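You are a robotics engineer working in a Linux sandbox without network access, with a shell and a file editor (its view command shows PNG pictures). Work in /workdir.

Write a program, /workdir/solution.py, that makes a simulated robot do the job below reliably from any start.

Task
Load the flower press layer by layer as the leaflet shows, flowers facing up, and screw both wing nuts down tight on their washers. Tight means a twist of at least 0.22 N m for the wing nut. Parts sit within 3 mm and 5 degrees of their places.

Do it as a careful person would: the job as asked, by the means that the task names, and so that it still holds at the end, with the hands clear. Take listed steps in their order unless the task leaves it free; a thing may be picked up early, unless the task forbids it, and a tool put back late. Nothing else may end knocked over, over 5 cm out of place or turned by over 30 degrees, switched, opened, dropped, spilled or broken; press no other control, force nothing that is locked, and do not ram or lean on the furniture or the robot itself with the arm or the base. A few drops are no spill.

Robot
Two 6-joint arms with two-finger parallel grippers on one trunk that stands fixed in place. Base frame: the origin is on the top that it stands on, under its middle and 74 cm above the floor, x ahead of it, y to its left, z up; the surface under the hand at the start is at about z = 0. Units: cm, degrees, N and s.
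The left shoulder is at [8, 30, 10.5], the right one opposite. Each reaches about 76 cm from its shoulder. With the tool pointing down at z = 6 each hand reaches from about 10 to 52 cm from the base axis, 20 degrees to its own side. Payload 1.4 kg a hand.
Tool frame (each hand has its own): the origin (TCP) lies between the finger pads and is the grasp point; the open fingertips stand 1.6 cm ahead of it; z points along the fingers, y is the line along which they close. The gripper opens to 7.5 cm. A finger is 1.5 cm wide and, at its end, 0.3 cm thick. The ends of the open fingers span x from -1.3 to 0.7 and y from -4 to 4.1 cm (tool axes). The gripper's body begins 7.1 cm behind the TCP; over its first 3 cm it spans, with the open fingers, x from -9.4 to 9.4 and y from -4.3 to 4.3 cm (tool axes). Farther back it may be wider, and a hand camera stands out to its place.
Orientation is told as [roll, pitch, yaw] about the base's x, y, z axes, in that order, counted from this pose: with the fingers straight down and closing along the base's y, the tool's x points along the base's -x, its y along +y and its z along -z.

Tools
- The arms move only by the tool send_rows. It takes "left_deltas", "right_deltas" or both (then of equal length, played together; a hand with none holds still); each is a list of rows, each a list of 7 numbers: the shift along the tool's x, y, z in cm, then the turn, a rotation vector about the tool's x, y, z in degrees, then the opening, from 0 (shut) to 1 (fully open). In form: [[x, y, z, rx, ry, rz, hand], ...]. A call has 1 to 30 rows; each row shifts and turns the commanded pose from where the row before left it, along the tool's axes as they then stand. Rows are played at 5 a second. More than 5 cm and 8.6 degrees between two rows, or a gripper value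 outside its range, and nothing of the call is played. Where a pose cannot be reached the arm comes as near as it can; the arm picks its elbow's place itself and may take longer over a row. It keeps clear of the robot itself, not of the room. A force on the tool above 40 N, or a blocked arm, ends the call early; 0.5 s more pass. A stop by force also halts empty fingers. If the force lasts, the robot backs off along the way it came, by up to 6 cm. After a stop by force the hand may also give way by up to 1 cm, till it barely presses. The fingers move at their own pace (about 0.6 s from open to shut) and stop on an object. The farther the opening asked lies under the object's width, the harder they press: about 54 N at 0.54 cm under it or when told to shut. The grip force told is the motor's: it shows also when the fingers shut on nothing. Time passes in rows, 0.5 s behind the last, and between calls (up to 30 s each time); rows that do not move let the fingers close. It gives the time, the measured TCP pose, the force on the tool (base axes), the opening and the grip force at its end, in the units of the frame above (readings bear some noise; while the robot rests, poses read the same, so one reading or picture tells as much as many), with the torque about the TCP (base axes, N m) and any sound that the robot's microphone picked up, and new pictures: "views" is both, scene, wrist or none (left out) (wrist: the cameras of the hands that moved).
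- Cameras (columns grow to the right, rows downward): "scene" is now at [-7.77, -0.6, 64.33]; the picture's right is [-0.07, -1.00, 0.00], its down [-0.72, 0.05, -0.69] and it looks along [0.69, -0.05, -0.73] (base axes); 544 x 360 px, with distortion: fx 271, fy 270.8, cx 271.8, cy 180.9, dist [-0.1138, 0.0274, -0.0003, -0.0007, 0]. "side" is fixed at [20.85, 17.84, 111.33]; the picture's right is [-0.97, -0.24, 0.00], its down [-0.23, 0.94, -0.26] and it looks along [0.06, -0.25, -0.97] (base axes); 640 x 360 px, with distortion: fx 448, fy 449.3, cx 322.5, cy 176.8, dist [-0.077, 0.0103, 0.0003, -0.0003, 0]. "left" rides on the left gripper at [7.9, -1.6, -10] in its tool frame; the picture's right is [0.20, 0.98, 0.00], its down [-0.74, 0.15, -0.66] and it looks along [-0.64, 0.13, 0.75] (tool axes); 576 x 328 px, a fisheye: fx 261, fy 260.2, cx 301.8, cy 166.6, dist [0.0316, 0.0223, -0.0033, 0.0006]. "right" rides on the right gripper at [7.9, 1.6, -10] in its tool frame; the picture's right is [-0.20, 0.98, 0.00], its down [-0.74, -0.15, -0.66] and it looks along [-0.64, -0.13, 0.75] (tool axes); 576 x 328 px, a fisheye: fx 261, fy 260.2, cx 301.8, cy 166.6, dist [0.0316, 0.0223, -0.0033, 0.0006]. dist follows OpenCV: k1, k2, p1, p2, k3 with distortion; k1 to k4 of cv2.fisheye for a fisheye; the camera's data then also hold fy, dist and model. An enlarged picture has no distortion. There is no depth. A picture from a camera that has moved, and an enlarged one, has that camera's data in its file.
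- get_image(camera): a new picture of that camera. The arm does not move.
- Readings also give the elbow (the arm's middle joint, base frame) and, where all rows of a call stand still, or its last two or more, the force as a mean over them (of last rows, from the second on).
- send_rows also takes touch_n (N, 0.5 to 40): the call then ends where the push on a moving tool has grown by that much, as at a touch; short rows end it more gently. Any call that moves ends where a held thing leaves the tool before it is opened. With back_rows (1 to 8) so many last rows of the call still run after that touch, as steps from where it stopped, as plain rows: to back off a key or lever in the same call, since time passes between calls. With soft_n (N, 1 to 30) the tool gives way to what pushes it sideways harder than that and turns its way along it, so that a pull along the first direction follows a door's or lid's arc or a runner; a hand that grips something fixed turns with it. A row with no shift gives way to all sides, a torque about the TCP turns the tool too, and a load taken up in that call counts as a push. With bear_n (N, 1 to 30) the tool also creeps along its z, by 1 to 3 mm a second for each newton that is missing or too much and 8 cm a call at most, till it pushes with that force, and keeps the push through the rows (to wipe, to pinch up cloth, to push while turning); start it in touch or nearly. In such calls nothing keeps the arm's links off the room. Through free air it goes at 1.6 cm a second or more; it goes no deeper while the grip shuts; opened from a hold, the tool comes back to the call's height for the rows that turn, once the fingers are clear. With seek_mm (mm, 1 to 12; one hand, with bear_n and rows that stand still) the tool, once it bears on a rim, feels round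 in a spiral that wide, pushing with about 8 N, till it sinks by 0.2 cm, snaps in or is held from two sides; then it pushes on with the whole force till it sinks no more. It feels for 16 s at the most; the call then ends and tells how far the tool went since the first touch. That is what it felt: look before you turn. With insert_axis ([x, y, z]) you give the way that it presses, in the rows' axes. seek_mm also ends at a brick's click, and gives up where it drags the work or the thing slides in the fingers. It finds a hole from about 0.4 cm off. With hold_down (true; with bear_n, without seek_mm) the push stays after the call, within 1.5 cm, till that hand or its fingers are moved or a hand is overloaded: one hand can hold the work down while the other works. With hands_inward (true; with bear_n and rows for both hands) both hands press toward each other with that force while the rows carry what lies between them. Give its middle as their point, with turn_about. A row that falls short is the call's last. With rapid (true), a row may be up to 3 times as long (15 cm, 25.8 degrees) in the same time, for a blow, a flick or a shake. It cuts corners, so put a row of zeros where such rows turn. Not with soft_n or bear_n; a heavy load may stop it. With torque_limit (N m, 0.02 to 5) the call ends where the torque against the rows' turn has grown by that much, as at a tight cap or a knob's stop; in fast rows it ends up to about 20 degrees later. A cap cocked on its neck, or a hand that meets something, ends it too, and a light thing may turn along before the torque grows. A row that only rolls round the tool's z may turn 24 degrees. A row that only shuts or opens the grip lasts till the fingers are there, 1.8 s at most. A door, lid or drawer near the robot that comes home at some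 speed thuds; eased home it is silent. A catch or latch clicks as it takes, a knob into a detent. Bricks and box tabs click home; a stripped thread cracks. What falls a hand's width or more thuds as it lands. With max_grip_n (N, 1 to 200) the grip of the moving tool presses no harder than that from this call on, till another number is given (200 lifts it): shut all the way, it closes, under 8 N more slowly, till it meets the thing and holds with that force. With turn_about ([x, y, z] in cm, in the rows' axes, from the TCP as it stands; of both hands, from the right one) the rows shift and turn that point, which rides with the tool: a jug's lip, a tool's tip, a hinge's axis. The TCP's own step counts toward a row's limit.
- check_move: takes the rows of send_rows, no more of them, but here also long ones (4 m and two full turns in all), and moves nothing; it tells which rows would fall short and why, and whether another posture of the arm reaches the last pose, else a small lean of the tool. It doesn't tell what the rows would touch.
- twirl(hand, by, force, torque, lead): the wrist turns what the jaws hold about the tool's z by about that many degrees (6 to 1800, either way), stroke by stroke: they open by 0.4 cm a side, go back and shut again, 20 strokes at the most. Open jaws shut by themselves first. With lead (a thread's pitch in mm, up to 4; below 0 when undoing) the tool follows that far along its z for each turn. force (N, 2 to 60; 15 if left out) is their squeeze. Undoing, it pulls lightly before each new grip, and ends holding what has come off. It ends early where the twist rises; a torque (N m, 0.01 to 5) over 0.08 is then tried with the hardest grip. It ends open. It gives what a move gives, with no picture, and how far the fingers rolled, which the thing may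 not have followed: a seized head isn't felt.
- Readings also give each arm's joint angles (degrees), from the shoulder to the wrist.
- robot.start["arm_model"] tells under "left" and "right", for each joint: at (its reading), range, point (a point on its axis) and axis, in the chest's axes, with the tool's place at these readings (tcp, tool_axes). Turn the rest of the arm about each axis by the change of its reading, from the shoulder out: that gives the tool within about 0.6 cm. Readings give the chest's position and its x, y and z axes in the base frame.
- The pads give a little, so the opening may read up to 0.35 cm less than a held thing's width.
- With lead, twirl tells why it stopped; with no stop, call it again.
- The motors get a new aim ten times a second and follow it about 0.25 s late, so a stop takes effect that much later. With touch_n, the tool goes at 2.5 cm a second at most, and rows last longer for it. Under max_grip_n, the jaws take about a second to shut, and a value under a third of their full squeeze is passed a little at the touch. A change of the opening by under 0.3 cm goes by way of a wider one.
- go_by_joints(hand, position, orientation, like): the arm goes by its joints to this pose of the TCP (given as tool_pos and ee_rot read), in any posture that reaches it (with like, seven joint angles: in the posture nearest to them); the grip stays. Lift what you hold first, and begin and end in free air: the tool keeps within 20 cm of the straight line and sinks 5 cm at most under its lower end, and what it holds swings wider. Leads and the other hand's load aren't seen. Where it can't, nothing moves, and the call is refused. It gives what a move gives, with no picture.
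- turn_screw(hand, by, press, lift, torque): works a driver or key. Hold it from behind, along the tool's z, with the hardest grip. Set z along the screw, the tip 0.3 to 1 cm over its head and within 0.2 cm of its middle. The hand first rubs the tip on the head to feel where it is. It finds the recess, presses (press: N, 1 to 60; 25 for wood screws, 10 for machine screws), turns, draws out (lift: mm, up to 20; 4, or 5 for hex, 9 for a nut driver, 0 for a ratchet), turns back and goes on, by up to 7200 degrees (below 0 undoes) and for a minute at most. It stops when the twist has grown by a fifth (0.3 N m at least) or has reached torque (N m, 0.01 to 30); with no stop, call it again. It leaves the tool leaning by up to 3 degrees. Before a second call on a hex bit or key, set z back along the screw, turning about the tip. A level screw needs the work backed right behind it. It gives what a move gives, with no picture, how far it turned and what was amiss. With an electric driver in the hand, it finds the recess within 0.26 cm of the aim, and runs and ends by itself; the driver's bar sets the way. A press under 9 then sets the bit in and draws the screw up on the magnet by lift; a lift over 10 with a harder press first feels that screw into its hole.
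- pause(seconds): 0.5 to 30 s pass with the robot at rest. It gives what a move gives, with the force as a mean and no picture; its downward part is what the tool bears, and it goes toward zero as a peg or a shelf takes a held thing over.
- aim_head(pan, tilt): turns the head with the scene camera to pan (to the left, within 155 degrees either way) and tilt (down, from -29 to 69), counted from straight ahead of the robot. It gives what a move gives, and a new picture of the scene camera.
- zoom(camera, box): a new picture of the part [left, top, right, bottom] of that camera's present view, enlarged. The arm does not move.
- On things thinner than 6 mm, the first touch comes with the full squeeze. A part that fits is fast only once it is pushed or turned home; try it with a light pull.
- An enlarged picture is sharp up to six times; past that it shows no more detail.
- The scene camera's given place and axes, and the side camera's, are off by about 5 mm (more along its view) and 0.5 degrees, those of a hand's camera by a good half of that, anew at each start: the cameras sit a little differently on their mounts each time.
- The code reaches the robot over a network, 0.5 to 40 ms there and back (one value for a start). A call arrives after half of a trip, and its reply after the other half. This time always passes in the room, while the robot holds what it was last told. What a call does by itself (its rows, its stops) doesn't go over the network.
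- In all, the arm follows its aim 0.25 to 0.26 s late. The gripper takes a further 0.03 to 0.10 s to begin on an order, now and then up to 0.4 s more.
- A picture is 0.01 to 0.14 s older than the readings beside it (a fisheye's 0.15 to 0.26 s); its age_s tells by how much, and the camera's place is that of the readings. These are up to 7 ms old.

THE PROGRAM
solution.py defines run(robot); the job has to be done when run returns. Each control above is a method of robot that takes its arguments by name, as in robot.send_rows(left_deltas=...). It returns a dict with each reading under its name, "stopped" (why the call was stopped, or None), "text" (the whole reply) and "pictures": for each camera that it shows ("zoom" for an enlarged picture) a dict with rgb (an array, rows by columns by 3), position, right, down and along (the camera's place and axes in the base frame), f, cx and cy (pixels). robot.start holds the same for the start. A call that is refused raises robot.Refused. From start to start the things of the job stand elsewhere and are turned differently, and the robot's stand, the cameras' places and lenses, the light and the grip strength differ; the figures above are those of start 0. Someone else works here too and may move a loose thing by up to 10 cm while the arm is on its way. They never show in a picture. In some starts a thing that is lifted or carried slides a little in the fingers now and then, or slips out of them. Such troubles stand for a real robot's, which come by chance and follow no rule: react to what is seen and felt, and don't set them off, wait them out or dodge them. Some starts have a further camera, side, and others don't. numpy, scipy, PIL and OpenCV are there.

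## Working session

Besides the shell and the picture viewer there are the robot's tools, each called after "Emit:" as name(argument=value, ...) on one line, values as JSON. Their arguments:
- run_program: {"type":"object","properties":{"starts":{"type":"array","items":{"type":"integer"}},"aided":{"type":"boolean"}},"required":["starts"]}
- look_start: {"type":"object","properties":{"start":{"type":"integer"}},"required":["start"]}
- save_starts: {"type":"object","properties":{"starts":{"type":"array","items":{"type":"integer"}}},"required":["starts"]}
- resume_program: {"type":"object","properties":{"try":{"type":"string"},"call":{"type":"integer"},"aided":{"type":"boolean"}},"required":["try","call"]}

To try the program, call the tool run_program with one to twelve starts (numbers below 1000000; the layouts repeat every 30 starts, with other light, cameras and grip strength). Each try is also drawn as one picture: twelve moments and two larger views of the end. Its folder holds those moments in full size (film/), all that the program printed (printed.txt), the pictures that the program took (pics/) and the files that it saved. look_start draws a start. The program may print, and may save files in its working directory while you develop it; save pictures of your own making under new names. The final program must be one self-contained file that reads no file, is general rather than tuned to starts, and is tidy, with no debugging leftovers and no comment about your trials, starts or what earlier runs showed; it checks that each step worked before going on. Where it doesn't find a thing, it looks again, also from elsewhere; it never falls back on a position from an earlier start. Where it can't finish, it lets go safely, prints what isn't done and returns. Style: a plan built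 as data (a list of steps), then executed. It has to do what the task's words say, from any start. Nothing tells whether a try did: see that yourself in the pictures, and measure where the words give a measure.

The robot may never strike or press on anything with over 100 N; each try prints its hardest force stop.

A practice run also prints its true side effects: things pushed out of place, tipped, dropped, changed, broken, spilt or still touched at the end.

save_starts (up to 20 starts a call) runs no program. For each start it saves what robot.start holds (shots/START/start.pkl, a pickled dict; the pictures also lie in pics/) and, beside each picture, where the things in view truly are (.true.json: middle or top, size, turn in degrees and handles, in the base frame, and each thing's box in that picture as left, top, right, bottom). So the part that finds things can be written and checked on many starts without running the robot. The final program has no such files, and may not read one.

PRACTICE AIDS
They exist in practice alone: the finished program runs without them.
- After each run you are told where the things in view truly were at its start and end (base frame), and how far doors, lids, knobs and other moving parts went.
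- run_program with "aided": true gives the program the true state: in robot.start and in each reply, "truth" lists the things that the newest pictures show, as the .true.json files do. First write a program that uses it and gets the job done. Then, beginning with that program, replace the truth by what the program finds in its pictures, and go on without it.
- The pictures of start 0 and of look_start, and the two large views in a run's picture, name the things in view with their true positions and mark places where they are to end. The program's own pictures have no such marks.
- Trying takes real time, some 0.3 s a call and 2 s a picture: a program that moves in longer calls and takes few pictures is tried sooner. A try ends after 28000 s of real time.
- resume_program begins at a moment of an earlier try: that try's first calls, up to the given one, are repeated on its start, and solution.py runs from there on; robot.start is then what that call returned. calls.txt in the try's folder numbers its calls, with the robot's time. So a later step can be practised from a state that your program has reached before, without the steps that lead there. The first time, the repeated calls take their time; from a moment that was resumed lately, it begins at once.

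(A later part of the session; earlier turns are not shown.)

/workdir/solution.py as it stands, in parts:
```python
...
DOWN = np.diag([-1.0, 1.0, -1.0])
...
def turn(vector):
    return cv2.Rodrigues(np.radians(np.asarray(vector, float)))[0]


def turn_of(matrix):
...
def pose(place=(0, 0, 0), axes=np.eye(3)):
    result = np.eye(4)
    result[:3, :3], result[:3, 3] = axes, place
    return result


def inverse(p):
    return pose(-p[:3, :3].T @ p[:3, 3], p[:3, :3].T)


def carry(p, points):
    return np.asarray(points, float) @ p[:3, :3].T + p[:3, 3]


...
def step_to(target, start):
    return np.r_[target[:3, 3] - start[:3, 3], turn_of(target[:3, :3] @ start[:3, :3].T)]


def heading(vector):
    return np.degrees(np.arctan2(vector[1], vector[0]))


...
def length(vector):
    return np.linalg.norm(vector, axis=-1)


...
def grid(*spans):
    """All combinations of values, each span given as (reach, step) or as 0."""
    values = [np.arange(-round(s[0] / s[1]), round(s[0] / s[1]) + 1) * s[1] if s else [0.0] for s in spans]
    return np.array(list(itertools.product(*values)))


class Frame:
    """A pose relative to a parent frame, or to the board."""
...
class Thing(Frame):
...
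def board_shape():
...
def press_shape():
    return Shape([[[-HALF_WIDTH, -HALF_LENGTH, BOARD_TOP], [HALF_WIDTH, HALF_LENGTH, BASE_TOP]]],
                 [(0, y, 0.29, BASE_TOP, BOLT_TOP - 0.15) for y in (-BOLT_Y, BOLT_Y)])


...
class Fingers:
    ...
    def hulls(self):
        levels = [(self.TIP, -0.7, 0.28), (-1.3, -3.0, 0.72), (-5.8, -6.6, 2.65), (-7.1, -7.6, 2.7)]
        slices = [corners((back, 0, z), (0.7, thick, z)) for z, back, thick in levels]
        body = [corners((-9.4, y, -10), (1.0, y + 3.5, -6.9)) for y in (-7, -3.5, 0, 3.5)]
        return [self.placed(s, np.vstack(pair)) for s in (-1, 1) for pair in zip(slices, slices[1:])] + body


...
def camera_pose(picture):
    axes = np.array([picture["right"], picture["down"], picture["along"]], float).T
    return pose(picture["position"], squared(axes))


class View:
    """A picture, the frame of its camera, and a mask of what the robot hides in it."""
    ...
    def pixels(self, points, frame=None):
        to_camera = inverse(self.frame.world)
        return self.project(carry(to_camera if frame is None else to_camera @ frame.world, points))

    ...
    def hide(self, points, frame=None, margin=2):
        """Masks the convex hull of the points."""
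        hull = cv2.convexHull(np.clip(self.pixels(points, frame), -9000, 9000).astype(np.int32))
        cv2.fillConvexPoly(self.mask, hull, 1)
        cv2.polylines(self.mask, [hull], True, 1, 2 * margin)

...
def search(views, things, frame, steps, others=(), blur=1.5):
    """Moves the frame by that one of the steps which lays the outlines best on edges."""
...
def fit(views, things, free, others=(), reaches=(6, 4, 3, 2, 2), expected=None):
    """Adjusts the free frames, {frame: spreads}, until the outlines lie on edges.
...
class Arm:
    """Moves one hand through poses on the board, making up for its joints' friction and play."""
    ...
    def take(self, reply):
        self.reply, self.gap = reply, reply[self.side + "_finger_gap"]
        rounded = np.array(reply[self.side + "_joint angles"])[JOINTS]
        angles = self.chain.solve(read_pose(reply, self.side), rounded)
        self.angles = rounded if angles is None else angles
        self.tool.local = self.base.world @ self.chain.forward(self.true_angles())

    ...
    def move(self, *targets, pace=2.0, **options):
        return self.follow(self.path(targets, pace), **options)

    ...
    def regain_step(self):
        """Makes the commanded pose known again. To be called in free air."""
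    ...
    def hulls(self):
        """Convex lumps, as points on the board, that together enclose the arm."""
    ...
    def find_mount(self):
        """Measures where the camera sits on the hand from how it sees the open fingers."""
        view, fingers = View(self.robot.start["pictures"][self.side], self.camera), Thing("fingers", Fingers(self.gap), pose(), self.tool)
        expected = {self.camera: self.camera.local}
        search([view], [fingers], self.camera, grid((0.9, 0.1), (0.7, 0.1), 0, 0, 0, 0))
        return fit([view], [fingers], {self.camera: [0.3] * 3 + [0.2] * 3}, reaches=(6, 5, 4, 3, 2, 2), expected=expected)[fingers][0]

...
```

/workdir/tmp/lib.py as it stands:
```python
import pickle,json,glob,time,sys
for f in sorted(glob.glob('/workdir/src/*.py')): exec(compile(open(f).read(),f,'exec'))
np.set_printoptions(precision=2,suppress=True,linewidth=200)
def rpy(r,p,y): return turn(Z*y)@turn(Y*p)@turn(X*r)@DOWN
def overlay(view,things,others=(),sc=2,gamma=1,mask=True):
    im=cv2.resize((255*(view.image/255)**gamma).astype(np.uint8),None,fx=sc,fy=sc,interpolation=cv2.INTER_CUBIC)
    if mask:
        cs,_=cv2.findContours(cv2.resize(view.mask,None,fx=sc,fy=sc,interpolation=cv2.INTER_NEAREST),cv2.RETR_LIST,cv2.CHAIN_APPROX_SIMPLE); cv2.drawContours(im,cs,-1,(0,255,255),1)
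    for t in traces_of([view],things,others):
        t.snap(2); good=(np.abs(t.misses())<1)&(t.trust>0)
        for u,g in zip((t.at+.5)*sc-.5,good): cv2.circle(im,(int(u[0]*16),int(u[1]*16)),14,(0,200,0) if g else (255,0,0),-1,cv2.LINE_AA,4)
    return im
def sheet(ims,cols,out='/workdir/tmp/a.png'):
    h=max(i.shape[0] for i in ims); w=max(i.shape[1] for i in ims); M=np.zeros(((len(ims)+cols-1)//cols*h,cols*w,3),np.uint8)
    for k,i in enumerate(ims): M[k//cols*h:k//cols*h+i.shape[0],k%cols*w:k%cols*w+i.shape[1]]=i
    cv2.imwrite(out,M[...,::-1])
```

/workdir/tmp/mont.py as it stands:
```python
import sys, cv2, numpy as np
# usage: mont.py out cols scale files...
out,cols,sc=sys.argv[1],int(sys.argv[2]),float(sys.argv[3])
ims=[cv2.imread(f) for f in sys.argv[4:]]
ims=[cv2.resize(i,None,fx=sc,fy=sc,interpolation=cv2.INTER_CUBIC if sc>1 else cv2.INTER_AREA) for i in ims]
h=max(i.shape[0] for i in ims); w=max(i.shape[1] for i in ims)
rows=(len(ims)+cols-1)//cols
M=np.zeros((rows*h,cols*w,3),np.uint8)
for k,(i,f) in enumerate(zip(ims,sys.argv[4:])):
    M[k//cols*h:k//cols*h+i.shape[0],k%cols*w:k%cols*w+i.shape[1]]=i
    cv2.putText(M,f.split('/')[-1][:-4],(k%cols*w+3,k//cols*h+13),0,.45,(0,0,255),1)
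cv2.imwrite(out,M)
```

```bash
cd /workdir && cat > src/f_place.py <<'E'

# ---------------------------------------------------------------- the workplace as it is seen

def hand_pose(place, yaw, lean=0.0):
    """Fingers down; a lean above zero tips the hand toward its camera's side."""
    return pose(place, turn(Z * yaw) @ turn(Y * -lean) @ DOWN)


class Workplace:
    """Keeps track of the board, the press, the parts and the hands."""

    def __init__(self, robot):
        self.robot = robot
        self.base = Frame(pose([-35, 0, 0]))
        self.head = Frame(pose(), self.base)
        self.board, self.press = Thing("board", board_shape(), pose()), Thing("press", press_shape(), pose())
        self.arms = [Arm(robot, side, self.base) for side in ("left", "right")]
        self.loose, self.fitted = [], []
        self.take_head_picture(robot.start["pictures"]["scene"])

    @property
    def things(self):
        return [self.board, self.press] + self.loose + self.fitted

    def take_head_picture(self, picture):
        self.head_picture, self.head.local = picture, camera_pose(picture)

    def masked(self, picture):
        view = View(picture, self.head)
        for arm in self.arms:
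            for hull in arm.hulls():
                view.hide(hull, margin=max(1, int(view.focal[0] / 400)))
        return view

    def head_view(self, points):
        """An enlarged picture of the head's camera that holds the points."""
        whole = View(self.head_picture, self.head)
        at = whole.pixels(points)
        half = whole.size / 2 * np.clip((np.ptp(at, axis=0) / whole.size).max() * 1.08, 1 / 6, 1)
        edges = np.clip((at.min(0) + at.max(0)) / 2, half, whole.size - half) + [-half, half]
        return self.masked(self.robot.zoom(camera="scene", box=edges.round().astype(int).ravel().tolist())["pictures"]["zoom"])

    def move_base(self, local):
        self.base.local = local
        for arm in self.arms:
            arm.take(arm.reply)

    def spot_board(self):
        """Finds the board in the head's whole picture. Returns how well the press shows in it."""
        view = self.masked(self.head_picture)
        view.frame, trial = Frame(self.head.local), Frame(pose([35, 0, 0]))
        things = [Thing(t.kind, t.shape, pose(), trial) for t in (self.board, self.press)]
        search([view], things, trial, grid((14, 0.7), (28, 1.4), 0, 0, 0, (12, 2)), things, 1.5)
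        search([view], things, trial, grid((1.2, 0.3), (6, 0.3), 0, 0, 0, (2, 0.5)), things, 1.0)
        search([view], things[1:], trial, grid((0.6, 0.3), (12, 0.3), 0, 0, 0, 0), things, 1.0)
        quality = fit([view], things, {trial: [2, 2, 0, 0, 0, 2]}, things, (3, 2, 2))
        self.move_base(inverse(trial.local))
        return quality[things[1]][0]

    def aim_head(self, point):
        ray = carry(inverse(self.base.local), point) - [-9, 0, 63]
        tilt = np.degrees(np.arctan2(-ray[2], length(ray[:2])))
        self.take_head_picture(self.robot.aim_head(pan=float(heading(ray)), tilt=float(min(tilt, 68)))["pictures"]["scene"])

    def overview(self):
        """Two enlarged pictures that cover the board and the table in front of it, and the head's place from them."""
        views = [self.head_view(box((-27, -3 * s, 0), (14, 43 * s, 3))) for s in (1, -1)]
        things = [self.board, self.press]
        search(views, things, self.head, grid((1, 0.25), (1, 0.25), (1.5, 0.5), 0, 0, 0), things, 2)
        fit(views, things, {self.head: [1, 1, 1, 0.7, 0.7, 0.7], self.press: [0.05, 0.05, 0, 0, 0, 0.3]}, things,
            (5, 4, 3, 2, 2, 2), {self.press: pose()})
        return views

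    def park(self, arm):
        """Takes the hand out to its own side, clear of the head's view of the board."""
        shoulder = carry(self.base.local, [36, 30 * arm.sign, 0])
        self.travel(arm, hand_pose([min(shoulder[0], -2), arm.sign * max(arm.sign * shoulder[1], 36), TRAVEL_Z], 0))

    def travel(self, arm, target):
        arm.regain_step()
        arm.move(target, pace=3)


TRAVEL_Z = 12.5
E
cat > dev/e6.py <<'E'
import pickle,time
np.set_printoptions(precision=2,suppress=True,linewidth=200)
def run(robot):
    w=Workplace(robot); t=time.time(); q=w.spot_board(); print(q,inverse(w.base.local)[:3,3],time.time()-t)
    for a in w.arms: a.find_mount(); w.park(a)
    w.aim_head([-6,0,2]); q=w.spot_board(); print(q,inverse(w.base.local)[:3,3]); h=w.head.local
    pics=[]; z=robot.zoom
    class R:
        def zoom(s,**k): r=z(**k); pics.append(r['pictures']['zoom']); return r
    w.robot=R(); vs=w.overview(); print(step_to(w.head.local,h),w.press.local[:3,3])
    pickle.dump((pics,[v.mask for v in vs],w.head.world,w.press.local,w.base.local,robot.start['truth']),open('log.pkl','wb'))
E
cat src/*.py dev/e6.py > solution.py
cat > tmp/s1.py <<'E'
exec(open('tmp/lib.py').read())
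class R: pass
for k in range(30):
    r=R(); r.start=pickle.load(open(f'shots/{k}/start.pkl','rb')); T=json.load(open(f'shots/{k}/pics/000_scene.true.json'))['things']; c=np.array([t for t in T if t['name']=='press base'][0]['centre'])*[1,1,0]
    t0=time.time(); w=Workplace(r); q=w.spot_board(); b=inverse(w.base.local); print(k,b[:3,3]-c,turn_of(b[:3,:3])[2].round(1),round(q,2),round(time.time()-t0,1))
E
python tmp/s1.py
```

```text
0 [ 0.4  -0.65  0.  ] 0.1 0.93 1.0
1 [-0.33 -0.88 -0.  ] -2.0 0.73 0.9
2 [-0.21  0.52  0.  ] -0.2 0.96 1.0
3 [-0.55 -0.08 -0.  ] -0.3 0.87 1.4
4 [-0.22  0.05 -0.  ] 0.0 0.79 1.2
5 [ 0.54 -0.09  0.  ] -1.2 0.92 1.1
6 [-0.31  0.16  0.  ] -0.2 0.95 0.9
7 [0.27 0.32 0.  ] -1.1 0.85 0.9
8 [ 1.24 -0.39  0.  ] -0.2 0.84 1.0
9 [ 0.4  -0.06 -0.  ] -0.0 0.95 0.9
10 [-0.65  0.79 -0.  ] 0.7 0.77 0.9
11 [ 0.2  -0.03 -0.  ] -0.4 0.96 0.8
12 [-0.34 -0.51 -0.  ] 0.3 0.9 1.0
13 [-0.99  0.16 -0.  ] -1.3 0.73 0.8
14 [-1.03  0.79  0.  ] -0.1 0.93 0.9
15 [0.62 0.55 0.  ] -0.1 0.86 0.8
16 [ 0.51 -0.17  0.  ] -3.2 0.66 0.8
17 [0.88 0.37 0.  ] 0.0 0.91 0.8
18 [-0.62 -0.15 -0.  ] -0.2 0.87 0.8
19 [ 0.32 -0.43 -0.  ] -3.7 0.62 0.8
20 [-0.43  0.49 -0.  ] 0.1 0.75 1.1
21 [-0.1  -0.13  0.  ] 0.1 0.97 1.1
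22 [-0.43 -0.21  0.  ] -0.1 0.93 1.0
23 [ 1.62 -0.42  0.  ] -1.5 0.82 1.0
24 [ 0.17 -0.09 -0.  ] -0.1 0.88 1.0
25 [ 0.02  0.62 -0.  ] 0.2 0.91 1.0
26 [-0.05  0.17 -0.  ] -3.9 0.74 1.1
27 [-0.77 -0.45 -0.  ] -3.6 0.6 1.0
28 [ 0.02 -0.26 -0.  ] -0.7 0.96 1.1
29 [-0.27 -0.19 -0.  ] 0.2 0.9 1.1
```

```bash
cd /workdir && python - <<'E'
s=open('src/f_place.py').read()
s=s.replace("""        search([view], things, trial, grid((1.2, 0.3), (6, 0.3), 0, 0, 0, (2, 0.5)), things, 1.0)
        search([view], things[1:], trial, grid((0.6, 0.3), (12, 0.3), 0, 0, 0, 0), things, 1.0)
""","""        search([view], things[1:], trial, grid((1.8, 0.3), (12, 0.3), 0, 0, 0, 0), things, 1.0)
        search([view], things, trial, grid((0.9, 0.3), (0.6, 0.3), 0, 0, 0, (8, 0.5)), things, 1.0)
""")
open('src/f_place.py','w').write(s)
E
python tmp/s1.py | awk '{printf "%s | ", $0} NR%3==0{print ""}'; cat src/*.py dev/e6.py > solution.py
```

```text
0 [ 0.4  -0.66  0.  ] 0.1 0.92 1.0 | 1 [-0.25 -0.92 -0.  ] 0.5 0.85 1.0 | 2 [-0.21  0.52  0.  ] -0.2 0.96 1.0 | 
3 [-0.56 -0.09 -0.  ] -0.2 0.87 1.0 | 4 [-0.22 -0.56 -0.  ] 0.0 0.69 1.0 | 5 [ 0.59 -0.07  0.  ] -0.5 0.94 1.0 | 
6 [-0.31  0.15  0.  ] -0.2 0.96 1.0 | 7 [0.27 0.32 0.  ] -1.1 0.85 0.9 | 8 [ 1.22 -0.4   0.  ] -0.1 0.85 0.9 | 
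9 [ 0.4  -0.06 -0.  ] -0.0 0.95 0.7 | 10 [-0.64  0.55 -0.  ] 0.7 0.69 0.8 | 11 [ 0.2  -0.02 -0.  ] -0.4 0.95 1.1 | 
12 [-0.34 -0.51 -0.  ] 0.3 0.9 1.1 | 13 [-0.99  0.61 -0.  ] -1.1 0.78 1.0 | 14 [-1.03  0.79  0.  ] -0.1 0.94 1.1 | 
15 [0.59 0.55 0.  ] -0.0 0.85 1.0 | 16 [ 0.4 -0.1  0. ] 0.2 0.87 1.0 | 17 [0.77 0.4  0.  ] 0.4 0.88 1.0 | 
18 [-0.62 -0.19 -0.  ] -0.2 0.85 1.2 | 19 [ 0.19 -0.57 -0.  ] -0.2 0.79 1.3 | 20 [-0.45 -0.08 -0.  ] 0.2 0.66 1.2 | 
21 [-0.1  -0.14  0.  ] 0.1 0.97 1.1 | 22 [-0.43 -0.21  0.  ] -0.1 0.93 1.0 | 23 [ 1.62 -0.27  0.  ] 0.6 0.82 1.0 | 
24 [ 0.17 -0.09 -0.  ] -0.1 0.88 0.9 | 25 [ 0.02  0.62 -0.  ] 0.2 0.9 1.0 | 26 [ 0.08 -0.02 -0.  ] -0.6 0.91 1.1 | 
27 [-0.53 -0.45 -0.  ] 0.6 0.69 1.1 | 28 [ 0.   -0.26 -0.  ] -0.4 0.95 1.0 | 29 [-0.27 -0.19 -0.  ] 0.2 0.9 0.9 | 
```

Emit:
run_program(starts=[0,3,10,12,15,22,25,28], aided=true)

```text
start 0: the program ran to its end; ended at 8 s after 7 calls; force stops 0; side effects: none; picture: runs/010_start0/film.png
truly, at the start (base frame, cm): press card middle [30.7, 12.5, 2.8], turned -90.0 degrees; yellow flower sheet middle [38.9, -38.5, 2.8], turned -90.0 degrees; white blotter middle [38.9, 12.5, 2.8], turned -90.0 degrees; press card middle [22.5, -38.5, 2.8], turned -90.0 degrees; blue flower sheet middle [22.5, 12.5, 2.8], turned -90.0 degrees; white blotter middle [47.1, 12.5, 2.8], turned -90.0 degrees; press plate middle [30.7, -38.5, 3.2], turned -90.0 degrees; press washer middle [26.5, -10.0, 2.9], turned -90.0 degrees; press washer middle [26.5, -16.0, 2.9], turned -90.0 degrees; wing nut middle [25.3, -0.6, 2.9], turned -54.0 degrees; wing nut middle [23.0, -20.3, 2.9], turned 9.0 degrees; press base middle [37.5, -13.0, 5.1], turned -90.0 degrees; drawing board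 middle [34.5, -13.0, 1.5], turned -90.0 degrees; yellow painting shirt middle [62.1, -28.9, 3.8], its own corners (two of the hem, then the upper outer ends) [[64.4, -25.9, 0.5], [63.4, -31.7, 0.5], [65.3, -38.4, 0.5], [57.8, -23.9, 0.5]], the middle of its top edge [61.7, -32.4, 6.4], 18% lying open; washing basket middle [62.7, -30.0, 3.0], turned -90.0 degrees; flower press leaflet middle [62.7, 14.3, 13.3], turned -88.0 degrees
truly, at the end (base frame, cm): press card middle [30.7, 12.5, 2.8], turned -90.0 degrees; yellow flower sheet middle [38.9, -38.5, 2.8], turned -90.0 degrees; white blotter middle [38.9, 12.5, 2.8], turned -90.0 degrees; press card middle [22.5, -38.5, 2.8], turned -90.0 degrees; blue flower sheet middle [22.5, 12.5, 2.8], turned -90.0 degrees; white blotter middle [47.1, 12.5, 2.8], turned -90.0 degrees; press plate middle [30.7, -38.5, 3.2], turned -90.0 degrees; press washer middle [26.5, -10.0, 2.9], turned -90.0 degrees; press washer middle [26.5, -16.0, 2.9], turned -90.0 degrees; wing nut middle [25.3, -0.6, 2.9], turned -54.0 degrees; wing nut middle [23.0, -20.3, 2.9], turned 9.0 degrees; washing basket middle [62.7, -59.0, 3.0], turned -90.0 degrees; blue painting shirt middle [63.3, -60.1, 3.8], its own corners (two of the hem, then the upper outer ends) [[61.0, -63.1, 0.5], [62.0, -57.3, 0.5], [60.1, -50.6, 0.5], [67.6, -65.1, 0.5]], the middle of its top edge [63.7, -56.6, 6.4], 17% lying open; flower press leaflet middle [62.7, 14.3, 13.3], turned -88.0 degrees; yellow painting shirt middle [62.1, -28.9, 3.8], its own corners (two of the hem, then the upper outer ends) [[64.4, -25.9, 0.5], [63.4, -31.7, 0.5], [65.3, -38.4, 0.5], [57.8, -23.9, 0.5]], the middle of its top edge [61.7, -32.4, 6.4], 18% lying open; washing basket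 middle [62.7, -30.0, 3.0], turned -90.0 degrees
0.9273227196870428 [ 37.9  -13.65   0.  ] 0.9831900596618652
0.9173867866406049 [ 37.79 -13.71   0.  ]
[ 0.17 -0.45 -0.19  0.3   0.03  0.27] [-0.02  0.02 -0.  ]

start 3: the program ran to its end; ended at 8 s after 7 calls; force stops 0; side effects: none; picture: runs/010_start3/film.png
truly, at the start (base frame, cm): press card middle [30.7, 22.5, 2.8], turned -90.0 degrees; yellow flower sheet middle [38.9, -28.5, 2.8], turned -90.0 degrees; white blotter middle [38.9, 22.5, 2.8], turned -90.0 degrees; press card middle [22.5, -28.5, 2.8], turned -90.0 degrees; blue flower sheet middle [22.5, 22.5, 2.8], turned -90.0 degrees; white blotter middle [47.1, 22.5, 2.8], turned -90.0 degrees; press plate middle [30.7, -28.5, 3.2], turned -90.0 degrees; press washer middle [26.5, 0.0, 2.9], turned -90.0 degrees; press washer middle [26.5, -6.0, 2.9], turned -90.0 degrees; wing nut middle [14.3, 0.8, 0.7], turned -87.0 degrees; wing nut middle [14.2, -11.3, 1.1], turned -159.0 degrees; flower press leaflet middle [63.2, 25.0, 13.3], turned -90.0 degrees; yellow painting shirt middle [62.1, -18.9, 3.8], its own corners (two of the hem, then the upper outer ends) [[64.4, -15.9, 0.5], [63.4, -21.7, 0.5], [65.3, -28.4, 0.5], [57.8, -13.9, 0.5]], the middle of its top edge [61.7, -22.4, 6.4], 18% lying open; washing basket middle [62.7, -20.0, 3.0], turned -90.0 degrees; press base middle [37.5, -3.0, 5.1], turned -90.0 degrees; drawing board middle [34.5, -3.0, 1.5], turned -90.0 degrees
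truly, at the end (base frame, cm): press card middle [30.7, 22.5, 2.8], turned -90.0 degrees; yellow flower sheet middle [38.9, -28.5, 2.8], turned -90.0 degrees; white blotter middle [38.9, 22.5, 2.8], turned -90.0 degrees; press card middle [22.5, -28.5, 2.8], turned -90.0 degrees; blue flower sheet middle [22.5, 22.5, 2.8], turned -90.0 degrees; white blotter middle [47.1, 22.5, 2.8], turned -90.0 degrees; press plate middle [30.7, -28.5, 3.2], turned -90.0 degrees; press washer middle [26.5, 0.0, 2.9], turned -90.0 degrees; press washer middle [26.5, -6.0, 2.9], turned -90.0 degrees; wing nut middle [14.3, 0.8, 0.7], turned -87.0 degrees; wing nut middle [14.2, -11.3, 1.1], turned -159.0 degrees; flower press leaflet middle [63.2, 25.0, 13.3], turned -90.0 degrees; washing basket middle [62.7, -49.0, 3.0], turned -90.0 degrees; blue painting shirt middle [63.3, -50.1, 3.8], its own corners (two of the hem, then the upper outer ends) [[61.0, -53.1, 0.5], [62.0, -47.3, 0.5], [60.1, -40.6, 0.5], [67.6, -55.1, 0.5]], the middle of its top edge [63.7, -46.6, 6.4], 17% lying open; yellow painting shirt middle [62.1, -18.9, 3.8], its own corners (two of the hem, then the upper outer ends) [[64.4, -15.9, 0.5], [63.4, -21.7, 0.5], [65.3, -28.4, 0.5], [57.8, -13.9, 0.5]], the middle of its top edge [61.7, -22.4, 6.4], 18% lying open; washing basket middle [62.7, -20.0, 3.0], turned -90.0 degrees
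0.8663606948056511 [36.94 -3.09 -0.  ] 1.8872356414794922
0.8541126563833178 [36.93 -3.04 -0.  ]
[-0.76 -0.04 -0.04  0.08 -0.55  0.08] [-0.    0.01 -0.  ]

start 10: the program ran to its end; ended at 8 s after 7 calls; force stops 0; side effects: none; picture: runs/010_start10/film.png
truly, at the start (base frame, cm): press card middle [30.7, 22.5, 2.8], turned -90.0 degrees; yellow flower sheet middle [38.9, -28.5, 2.8], turned -90.0 degrees; white blotter middle [38.9, 22.5, 2.8], turned -90.0 degrees; press card middle [22.5, -28.5, 2.8], turned -90.0 degrees; blue flower sheet middle [22.5, 22.5, 2.8], turned -90.0 degrees; white blotter middle [47.1, 22.5, 2.8], turned -90.0 degrees; press plate middle [30.7, -28.5, 3.2], turned -90.0 degrees; press washer middle [26.5, 0.0, 2.9], turned -90.0 degrees; press washer middle [26.5, -6.0, 2.9], turned -90.0 degrees; wing nut middle [21.6, 5.6, 2.9], turned -44.0 degrees; wing nut middle [23.8, -11.2, 2.9], turned -93.0 degrees; flower press leaflet middle [63.0, 27.0, 13.3], turned -90.0 degrees; yellow painting shirt middle [62.1, -18.9, 3.8], its own corners (two of the hem, then the upper outer ends) [[64.4, -15.9, 0.5], [63.4, -21.7, 0.5], [65.3, -28.4, 0.5], [57.8, -13.9, 0.5]], the middle of its top edge [61.7, -22.4, 6.4], 18% lying open; washing basket middle [62.7, -20.0, 3.0], turned -90.0 degrees; press base middle [37.5, -3.0, 5.1], turned -90.0 degrees; drawing board middle [34.5, -3.0, 1.5], turned -90.0 degrees
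truly, at the end (base frame, cm): press card middle [30.7, 22.5, 2.8], turned -90.0 degrees; yellow flower sheet middle [38.9, -28.5, 2.8], turned -90.0 degrees; white blotter middle [38.9, 22.5, 2.8], turned -90.0 degrees; press card middle [22.5, -28.5, 2.8], turned -90.0 degrees; blue flower sheet middle [22.5, 22.5, 2.8], turned -90.0 degrees; white blotter middle [47.1, 22.5, 2.8], turned -90.0 degrees; press plate middle [30.7, -28.5, 3.2], turned -90.0 degrees; press washer middle [26.5, 0.0, 2.9], turned -90.0 degrees; press washer middle [26.5, -6.0, 2.9], turned -90.0 degrees; wing nut middle [21.6, 5.6, 2.9], turned -44.0 degrees; wing nut middle [23.8, -11.2, 2.9], turned -93.0 degrees; flower press leaflet middle [63.0, 27.0, 13.3], turned -90.0 degrees; washing basket middle [62.7, -49.0, 3.0], turned -90.0 degrees; blue painting shirt middle [63.3, -50.1, 3.8], its own corners (two of the hem, then the upper outer ends) [[61.0, -53.1, 0.5], [62.0, -47.3, 0.5], [60.1, -40.6, 0.5], [67.6, -55.1, 0.5]], the middle of its top edge [63.7, -46.6, 6.4], 17% lying open; yellow painting shirt middle [62.1, -18.9, 3.8], its own corners (two of the hem, then the upper outer ends) [[64.4, -15.9, 0.5], [63.4, -21.7, 0.5], [65.3, -28.4, 0.5], [57.8, -13.9, 0.5]], the middle of its top edge [61.7, -22.4, 6.4], 18% lying open; washing basket middle [62.7, -20.0, 3.0], turned -90.0 degrees
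0.6910014931162636 [36.86 -2.45 -0.  ] 1.1655831336975098
0.8603312606747934 [36.84 -2.02 -0.  ]
[-1.64 -0.51 -0.1   0.28 -1.1   0.56] [-0.01  0.02 -0.  ]

start 12: the program ran to its end; ended at 8 s after 7 calls; force stops 0; side effects: none; picture: runs/010_start12/film.png
truly, at the start (base frame, cm): press card middle [30.7, 22.5, 2.8], turned -90.0 degrees; yellow flower sheet middle [38.9, -28.5, 2.8], turned -90.0 degrees; white blotter middle [38.9, 22.5, 2.8], turned -90.0 degrees; press card middle [22.5, -28.5, 2.8], turned -90.0 degrees; blue flower sheet middle [22.5, 22.5, 2.8], turned -90.0 degrees; white blotter middle [47.1, 22.5, 2.8], turned -90.0 degrees; press plate middle [30.7, -28.5, 3.2], turned -90.0 degrees; press washer middle [26.5, 0.0, 2.9], turned -90.0 degrees; press washer middle [26.5, -6.0, 2.9], turned -90.0 degrees; wing nut middle [14.4, 11.9, 0.6], turned -136.0 degrees; wing nut middle [22.8, -10.8, 2.9], turned -159.0 degrees; flower press leaflet middle [63.0, 27.0, 13.3], turned -90.0 degrees; yellow painting shirt middle [62.1, -18.9, 3.8], its own corners (two of the hem, then the upper outer ends) [[64.4, -15.9, 0.5], [63.4, -21.7, 0.5], [65.3, -28.4, 0.5], [57.8, -13.9, 0.5]], the middle of its top edge [61.7, -22.4, 6.4], 18% lying open; washing basket middle [62.7, -20.0, 3.0], turned -90.0 degrees; press base middle [37.5, -3.0, 5.1], turned -90.0 degrees; drawing board middle [34.5, -3.0, 1.5], turned -90.0 degrees
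truly, at the end (base frame, cm): press card middle [30.7, 22.5, 2.8], turned -90.0 degrees; yellow flower sheet middle [38.9, -28.5, 2.8], turned -90.0 degrees; white blotter middle [38.9, 22.5, 2.8], turned -90.0 degrees; press card middle [22.5, -28.5, 2.8], turned -90.0 degrees; blue flower sheet middle [22.5, 22.5, 2.8], turned -90.0 degrees; white blotter middle [47.1, 22.5, 2.8], turned -90.0 degrees; press plate middle [30.7, -28.5, 3.2], turned -90.0 degrees; press washer middle [26.5, 0.0, 2.9], turned -90.0 degrees; press washer middle [26.5, -6.0, 2.9], turned -90.0 degrees; wing nut middle [14.4, 11.9, 0.6], turned -136.0 degrees; wing nut middle [22.8, -10.8, 2.9], turned -159.0 degrees; flower press leaflet middle [63.0, 27.0, 13.3], turned -90.0 degrees; washing basket middle [62.7, -49.0, 3.0], turned -90.0 degrees; blue painting shirt middle [63.3, -50.1, 3.8], its own corners (two of the hem, then the upper outer ends) [[61.0, -53.1, 0.5], [62.0, -47.3, 0.5], [60.1, -40.6, 0.5], [67.6, -55.1, 0.5]], the middle of its top edge [63.7, -46.6, 6.4], 17% lying open; yellow painting shirt middle [62.1, -18.9, 3.8], its own corners (two of the hem, then the upper outer ends) [[64.4, -15.9, 0.5], [63.4, -21.7, 0.5], [65.3, -28.4, 0.5], [57.8, -13.9, 0.5]], the middle of its top edge [61.7, -22.4, 6.4], 18% lying open; washing basket middle [62.7, -20.0, 3.0], turned -90.0 degrees
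0.8974539958826644 [37.16 -3.5  -0.  ] 1.0367553234100342
0.9360928426651504 [37.18 -3.51 -0.  ]
[-1.08 -0.36  0.38  0.26 -0.53  0.34] [-0.01  0.01 -0.  ]

start 15: the program ran to its end; ended at 8 s after 7 calls; force stops 0; side effects: none; picture: runs/010_start15/film.png
truly, at the start (base frame, cm): press card middle [30.7, 32.5, 2.8], turned -90.0 degrees; yellow flower sheet middle [38.9, -18.5, 2.8], turned -90.0 degrees; white blotter middle [38.9, 32.5, 2.8], turned -90.0 degrees; press card middle [22.5, -18.5, 2.8], turned -90.0 degrees; blue flower sheet middle [22.5, 32.5, 2.8], turned -90.0 degrees; white blotter middle [47.1, 32.5, 2.8], turned -90.0 degrees; press plate middle [30.7, -18.5, 3.2], turned -90.0 degrees; press washer middle [26.5, 10.0, 2.9], turned -90.0 degrees; press washer middle [26.5, 4.0, 2.9], turned -90.0 degrees; wing nut middle [15.1, 16.1, 1.1], turned 123.0 degrees; wing nut middle [13.3, 2.5, 1.1], turned -146.0 degrees; flower press leaflet middle [62.8, 36.6, 13.3], turned -90.0 degrees; press base middle [37.5, 7.0, 5.1], turned -90.0 degrees; drawing board middle [34.5, 7.0, 1.5], turned -90.0 degrees; washing basket middle [62.7, -39.0, 3.0], turned -90.0 degrees; blue painting shirt middle [63.3, -40.1, 3.8], its own corners (two of the hem, then the upper outer ends) [[61.0, -43.1, 0.5], [62.0, -37.3, 0.5], [60.1, -30.6, 0.5], [67.6, -45.1, 0.5]], the middle of its top edge [63.7, -36.6, 6.4], 17% lying open
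truly, at the end (base frame, cm): press card middle [30.7, 32.5, 2.8], turned -90.0 degrees; yellow flower sheet middle [38.9, -18.5, 2.8], turned -90.0 degrees; white blotter middle [38.9, 32.5, 2.8], turned -90.0 degrees; press card middle [22.5, -18.5, 2.8], turned -90.0 degrees; blue flower sheet middle [22.5, 32.5, 2.8], turned -90.0 degrees; white blotter middle [47.1, 32.5, 2.8], turned -90.0 degrees; press plate middle [30.7, -18.5, 3.2], turned -90.0 degrees; press washer middle [26.5, 10.0, 2.9], turned -90.0 degrees; press washer middle [26.5, 4.0, 2.9], turned -90.0 degrees; wing nut middle [15.1, 16.1, 1.1], turned 123.0 degrees; wing nut middle [13.3, 2.5, 1.1], turned -146.0 degrees; flower press leaflet middle [62.8, 36.6, 13.3], turned -90.0 degrees; washing basket middle [62.7, -39.0, 3.0], turned -90.0 degrees; blue painting shirt middle [63.3, -40.1, 3.8], its own corners (two of the hem, then the upper outer ends) [[61.0, -43.1, 0.5], [62.0, -37.3, 0.5], [60.1, -30.6, 0.5], [67.6, -45.1, 0.5]], the middle of its top edge [63.7, -36.6, 6.4], 17% lying open; yellow painting shirt middle [62.1, -8.9, 3.8], its own corners (two of the hem, then the upper outer ends) [[64.4, -5.9, 0.5], [63.4, -11.7, 0.5], [65.3, -18.4, 0.5], [57.8, -3.9, 0.5]], the middle of its top edge [61.7, -12.4, 6.4], 18% lying open; washing basket middle [62.7, -10.0, 3.0], turned -90.0 degrees
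0.8479509941462015 [38.09  7.55  0.  ] 1.4974122047424316
0.7768129727502882 [ 38.71 -17.87   0.  ]
[-1.19  2.32 -2.61 -1.76 -1.89 -0.72] [ 0.15 -0.    0.  ]

start 22: the program ran to its end; ended at 8 s after 7 calls; force stops 0; side effects: none; picture: runs/010_start22/film.png
truly, at the start (base frame, cm): press card middle [30.7, 22.5, 2.8], turned -90.0 degrees; yellow flower sheet middle [38.9, -28.5, 2.8], turned -90.0 degrees; white blotter middle [38.9, 22.5, 2.8], turned -90.0 degrees; press card middle [22.5, -28.5, 2.8], turned -90.0 degrees; blue flower sheet middle [22.5, 22.5, 2.8], turned -90.0 degrees; white blotter middle [47.1, 22.5, 2.8], turned -90.0 degrees; press plate middle [30.7, -28.5, 3.2], turned -90.0 degrees; press washer middle [26.5, 0.0, 2.9], turned -90.0 degrees; press washer middle [26.5, -6.0, 2.9], turned -90.0 degrees; wing nut middle [16.0, 8.0, 1.1], turned -114.0 degrees; wing nut middle [19.5, -9.9, 2.9], turned -74.0 degrees; flower press leaflet middle [63.0, 27.0, 13.3], turned -90.0 degrees; yellow painting shirt middle [62.1, -18.9, 3.8], its own corners (two of the hem, then the upper outer ends) [[64.4, -15.9, 0.5], [63.4, -21.7, 0.5], [65.3, -28.4, 0.5], [57.8, -13.9, 0.5]], the middle of its top edge [61.7, -22.4, 6.4], 18% lying open; washing basket middle [62.7, -20.0, 3.0], turned -90.0 degrees; press base middle [37.5, -3.0, 5.1], turned -90.0 degrees; drawing board middle [34.5, -3.0, 1.5], turned -90.0 degrees
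truly, at the end (base frame, cm): press card middle [30.7, 22.5, 2.8], turned -90.0 degrees; yellow flower sheet middle [38.9, -28.5, 2.8], turned -90.0 degrees; white blotter middle [38.9, 22.5, 2.8], turned -90.0 degrees; press card middle [22.5, -28.5, 2.8], turned -90.0 degrees; blue flower sheet middle [22.5, 22.5, 2.8], turned -90.0 degrees; white blotter middle [47.1, 22.5, 2.8], turned -90.0 degrees; press plate middle [30.7, -28.5, 3.2], turned -90.0 degrees; press washer middle [26.5, 0.0, 2.9], turned -90.0 degrees; press washer middle [26.5, -6.0, 2.9], turned -90.0 degrees; wing nut middle [16.0, 8.0, 1.1], turned -114.0 degrees; wing nut middle [19.5, -9.9, 2.9], turned -74.0 degrees; flower press leaflet middle [63.0, 27.0, 13.3], turned -90.0 degrees; washing basket middle [62.7, -49.0, 3.0], turned -90.0 degrees; blue painting shirt middle [63.3, -50.1, 3.8], its own corners (two of the hem, then the upper outer ends) [[61.0, -53.1, 0.5], [62.0, -47.3, 0.5], [60.1, -40.6, 0.5], [67.6, -55.1, 0.5]], the middle of its top edge [63.7, -46.6, 6.4], 17% lying open; yellow painting shirt middle [62.1, -18.9, 3.8], its own corners (two of the hem, then the upper outer ends) [[64.4, -15.9, 0.5], [63.4, -21.7, 0.5], [65.3, -28.4, 0.5], [57.8, -13.9, 0.5]], the middle of its top edge [61.7, -22.4, 6.4], 18% lying open; washing basket middle [62.7, -20.0, 3.0], turned -90.0 degrees
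0.9300250849250933 [37.07 -3.21  0.  ] 1.5221304893493652
0.8380461552483098 [37.05 -3.07  0.  ]
[-0.08  0.12 -0.43  0.02 -0.25  0.01] [0.01 0.01 0.  ]

start 25: the program ran to its end; ended at 9 s after 7 calls; force stops 0; side effects: none; picture: runs/010_start25/film.png
truly, at the start (base frame, cm): press card middle [25.7, 17.5, 2.8], turned -90.0 degrees; yellow flower sheet middle [33.9, -33.5, 2.8], turned -90.0 degrees; white blotter middle [33.9, 17.5, 2.8], turned -90.0 degrees; press card middle [17.5, -33.5, 2.8], turned -90.0 degrees; blue flower sheet middle [17.5, 17.5, 2.8], turned -90.0 degrees; white blotter middle [42.1, 17.5, 2.8], turned -90.0 degrees; press plate middle [25.7, -33.5, 3.2], turned -90.0 degrees; press washer middle [21.5, -5.0, 2.9], turned -90.0 degrees; press washer middle [21.5, -11.0, 2.9], turned -90.0 degrees; wing nut middle [11.1, -1.6, 1.1], turned -56.0 degrees; wing nut middle [15.7, -17.1, 2.9], turned -54.0 degrees; flower press leaflet middle [57.3, 22.4, 13.3], turned -90.0 degrees; yellow painting shirt middle [57.1, -23.9, 3.8], its own corners (two of the hem, then the upper outer ends) [[59.4, -20.9, 0.5], [58.4, -26.7, 0.5], [60.3, -33.4, 0.5], [52.8, -18.9, 0.5]], the middle of its top edge [56.7, -27.4, 6.4], 18% lying open; washing basket middle [57.7, -25.0, 3.0], turned -90.0 degrees; press base middle [32.5, -8.0, 5.1], turned -90.0 degrees; drawing board middle [29.5, -8.0, 1.5], turned -90.0 degrees
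truly, at the end (base frame, cm): press card middle [25.7, 17.5, 2.8], turned -90.0 degrees; yellow flower sheet middle [33.9, -33.5, 2.8], turned -90.0 degrees; white blotter middle [33.9, 17.5, 2.8], turned -90.0 degrees; press card middle [17.5, -33.5, 2.8], turned -90.0 degrees; blue flower sheet middle [17.5, 17.5, 2.8], turned -90.0 degrees; white blotter middle [42.1, 17.5, 2.8], turned -90.0 degrees; press plate middle [25.7, -33.5, 3.2], turned -90.0 degrees; press washer middle [21.5, -5.0, 2.9], turned -90.0 degrees; press washer middle [21.5, -11.0, 2.9], turned -90.0 degrees; wing nut middle [11.1, -1.6, 1.1], turned -56.0 degrees; wing nut middle [15.7, -17.1, 2.9], turned -54.0 degrees; flower press leaflet middle [57.3, 22.4, 13.3], turned -90.0 degrees; washing basket middle [57.7, -54.0, 3.0], turned -90.0 degrees; blue painting shirt middle [58.3, -55.1, 3.8], its own corners (two of the hem, then the upper outer ends) [[56.0, -58.1, 0.5], [57.0, -52.3, 0.5], [55.1, -45.6, 0.5], [62.6, -60.1, 0.5]], the middle of its top edge [58.7, -51.6, 6.4], 17% lying open; yellow painting shirt middle [57.1, -23.9, 3.8], its own corners (two of the hem, then the upper outer ends) [[59.4, -20.9, 0.5], [58.4, -26.7, 0.5], [60.3, -33.4, 0.5], [52.8, -18.9, 0.5]], the middle of its top edge [56.7, -27.4, 6.4], 18% lying open; washing basket middle [57.7, -25.0, 3.0], turned -90.0 degrees
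0.9036631669376244 [32.52 -7.38 -0.  ] 1.62563157081604
0.9038969122435511 [32.61 -7.41 -0.  ]
[-0.12  0.08 -0.02 -0.03 -0.1   0.03] [-0.01  0.02 -0.  ]

start 28: the program ran to its end; ended at 8 s after 7 calls; force stops 0; side effects: none; picture: runs/010_start28/film.png
truly, at the start (base frame, cm): press card middle [30.7, 22.5, 2.8], turned -90.0 degrees; yellow flower sheet middle [38.9, -28.5, 2.8], turned -90.0 degrees; white blotter middle [38.9, 22.5, 2.8], turned -90.0 degrees; press card middle [22.5, -28.5, 2.8], turned -90.0 degrees; blue flower sheet middle [22.5, 22.5, 2.8], turned -90.0 degrees; white blotter middle [47.1, 22.5, 2.8], turned -90.0 degrees; press plate middle [30.7, -28.5, 3.2], turned -90.0 degrees; press washer middle [26.5, 0.0, 2.9], turned -90.0 degrees; press washer middle [26.5, -6.0, 2.9], turned -90.0 degrees; wing nut middle [21.7, 10.1, 2.9], turned -158.0 degrees; wing nut middle [23.2, -12.9, 2.9], turned 56.0 degrees; flower press leaflet middle [62.5, 21.8, 13.3], turned -89.0 degrees; yellow painting shirt middle [62.1, -18.9, 3.8], its own corners (two of the hem, then the upper outer ends) [[64.4, -15.9, 0.5], [63.4, -21.7, 0.5], [65.3, -28.4, 0.5], [57.8, -13.9, 0.5]], the middle of its top edge [61.7, -22.4, 6.4], 18% lying open; washing basket middle [62.7, -20.0, 3.0], turned -90.0 degrees; press base middle [37.5, -3.0, 5.1], turned -90.0 degrees; drawing board middle [34.5, -3.0, 1.5], turned -90.0 degrees
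truly, at the end (base frame, cm): press card middle [30.7, 22.5, 2.8], turned -90.0 degrees; yellow flower sheet middle [38.9, -28.5, 2.8], turned -90.0 degrees; white blotter middle [38.9, 22.5, 2.8], turned -90.0 degrees; press card middle [22.5, -28.5, 2.8], turned -90.0 degrees; blue flower sheet middle [22.5, 22.5, 2.8], turned -90.0 degrees; white blotter middle [47.1, 22.5, 2.8], turned -90.0 degrees; press plate middle [30.7, -28.5, 3.2], turned -90.0 degrees; press washer middle [26.5, 0.0, 2.9], turned -90.0 degrees; press washer middle [26.5, -6.0, 2.9], turned -90.0 degrees; wing nut middle [21.7, 10.1, 2.9], turned -158.0 degrees; wing nut middle [23.2, -12.9, 2.9], turned 56.0 degrees; flower press leaflet middle [62.5, 21.8, 13.3], turned -89.0 degrees; washing basket middle [62.7, -49.0, 3.0], turned -90.0 degrees; blue painting shirt middle [63.3, -50.1, 3.8], its own corners (two of the hem, then the upper outer ends) [[61.0, -53.1, 0.5], [62.0, -47.3, 0.5], [60.1, -40.6, 0.5], [67.6, -55.1, 0.5]], the middle of its top edge [63.7, -46.6, 6.4], 17% lying open; yellow painting shirt middle [62.1, -18.9, 3.8], its own corners (two of the hem, then the upper outer ends) [[64.4, -15.9, 0.5], [63.4, -21.7, 0.5], [65.3, -28.4, 0.5], [57.8, -13.9, 0.5]], the middle of its top edge [61.7, -22.4, 6.4], 18% lying open; washing basket middle [62.7, -20.0, 3.0], turned -90.0 degrees
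0.9546755264205848 [37.5  -3.26 -0.  ] 1.5129823684692383
0.9516448373446009 [37.51 -3.21 -0.  ]
[-0.95  0.17  0.01 -0.19 -0.58  0.12] [-0.01  0.02 -0.  ]
```

```bash
cd /workdir && ls runs/010_start15/pics && python tmp/mont.py tmp/a.png 3 1 runs/010_start15/pics/*5_scene.png runs/010_start10/pics/*5_scene.png runs/010_start22/pics/*5_scene.png runs/010_start3/pics/*zoom.png runs/010_start25/pics/*6_zoom.png runs/010_start0/pics/*zoom.png runs/010_start12/pics/*6_zoom.png
```

```text
000_left.json
000_left.png
000_right.json
000_right.png
000_scene.json
000_scene.png
000_side.json
000_side.png
006_scene.json
006_scene.png
007_zoom.json
007_zoom.png
008_zoom.json
008_zoom.png[ WARN:0@0.007] global loadsave.cpp:275 findDecoder imread_('runs/010_start15/pics/*5_scene.png'): can't open/read file: check file path/integrity
[ WARN:0@0.008] global loadsave.cpp:275 findDecoder imread_('runs/010_start10/pics/*5_scene.png'): can't open/read file: check file path/integrity
[ WARN:0@0.008] global loadsave.cpp:275 findDecoder imread_('runs/010_start22/pics/*5_scene.png'): can't open/read file: check file path/integrity
[ WARN:0@0.022] global loadsave.cpp:275 findDecoder imread_('runs/010_start25/pics/*6_zoom.png'): can't open/read file: check file path/integrity
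[ WARN:0@0.036] global loadsave.cpp:275 findDecoder imread_('runs/010_start12/pics/*6_zoom.png'): can't open/read file: check file path/integrity
Traceback (most recent call last):
  File "/workdir/tmp/mont.py", line 5, in <module>
    ims=[cv2.resize(i,None,fx=sc,fy=sc,interpolation=cv2.INTER_CUBIC if sc>1 else cv2.INTER_AREA) for i in ims]
         ~~~~~~~~~~^^^^^^^^^^^^^^^^^^^^^^^^^^^^^^^^^^^^^^^^^^^^^^^^^^^^^^^^^^^^^^^^^^^^^^^^^^^^^^
cv2.error: OpenCV(4.12.0) /io/opencv/modules/imgproc/src/resize.cpp:4208: error: (-215:Assertion failed) !ssize.empty() in function 'resize'
```

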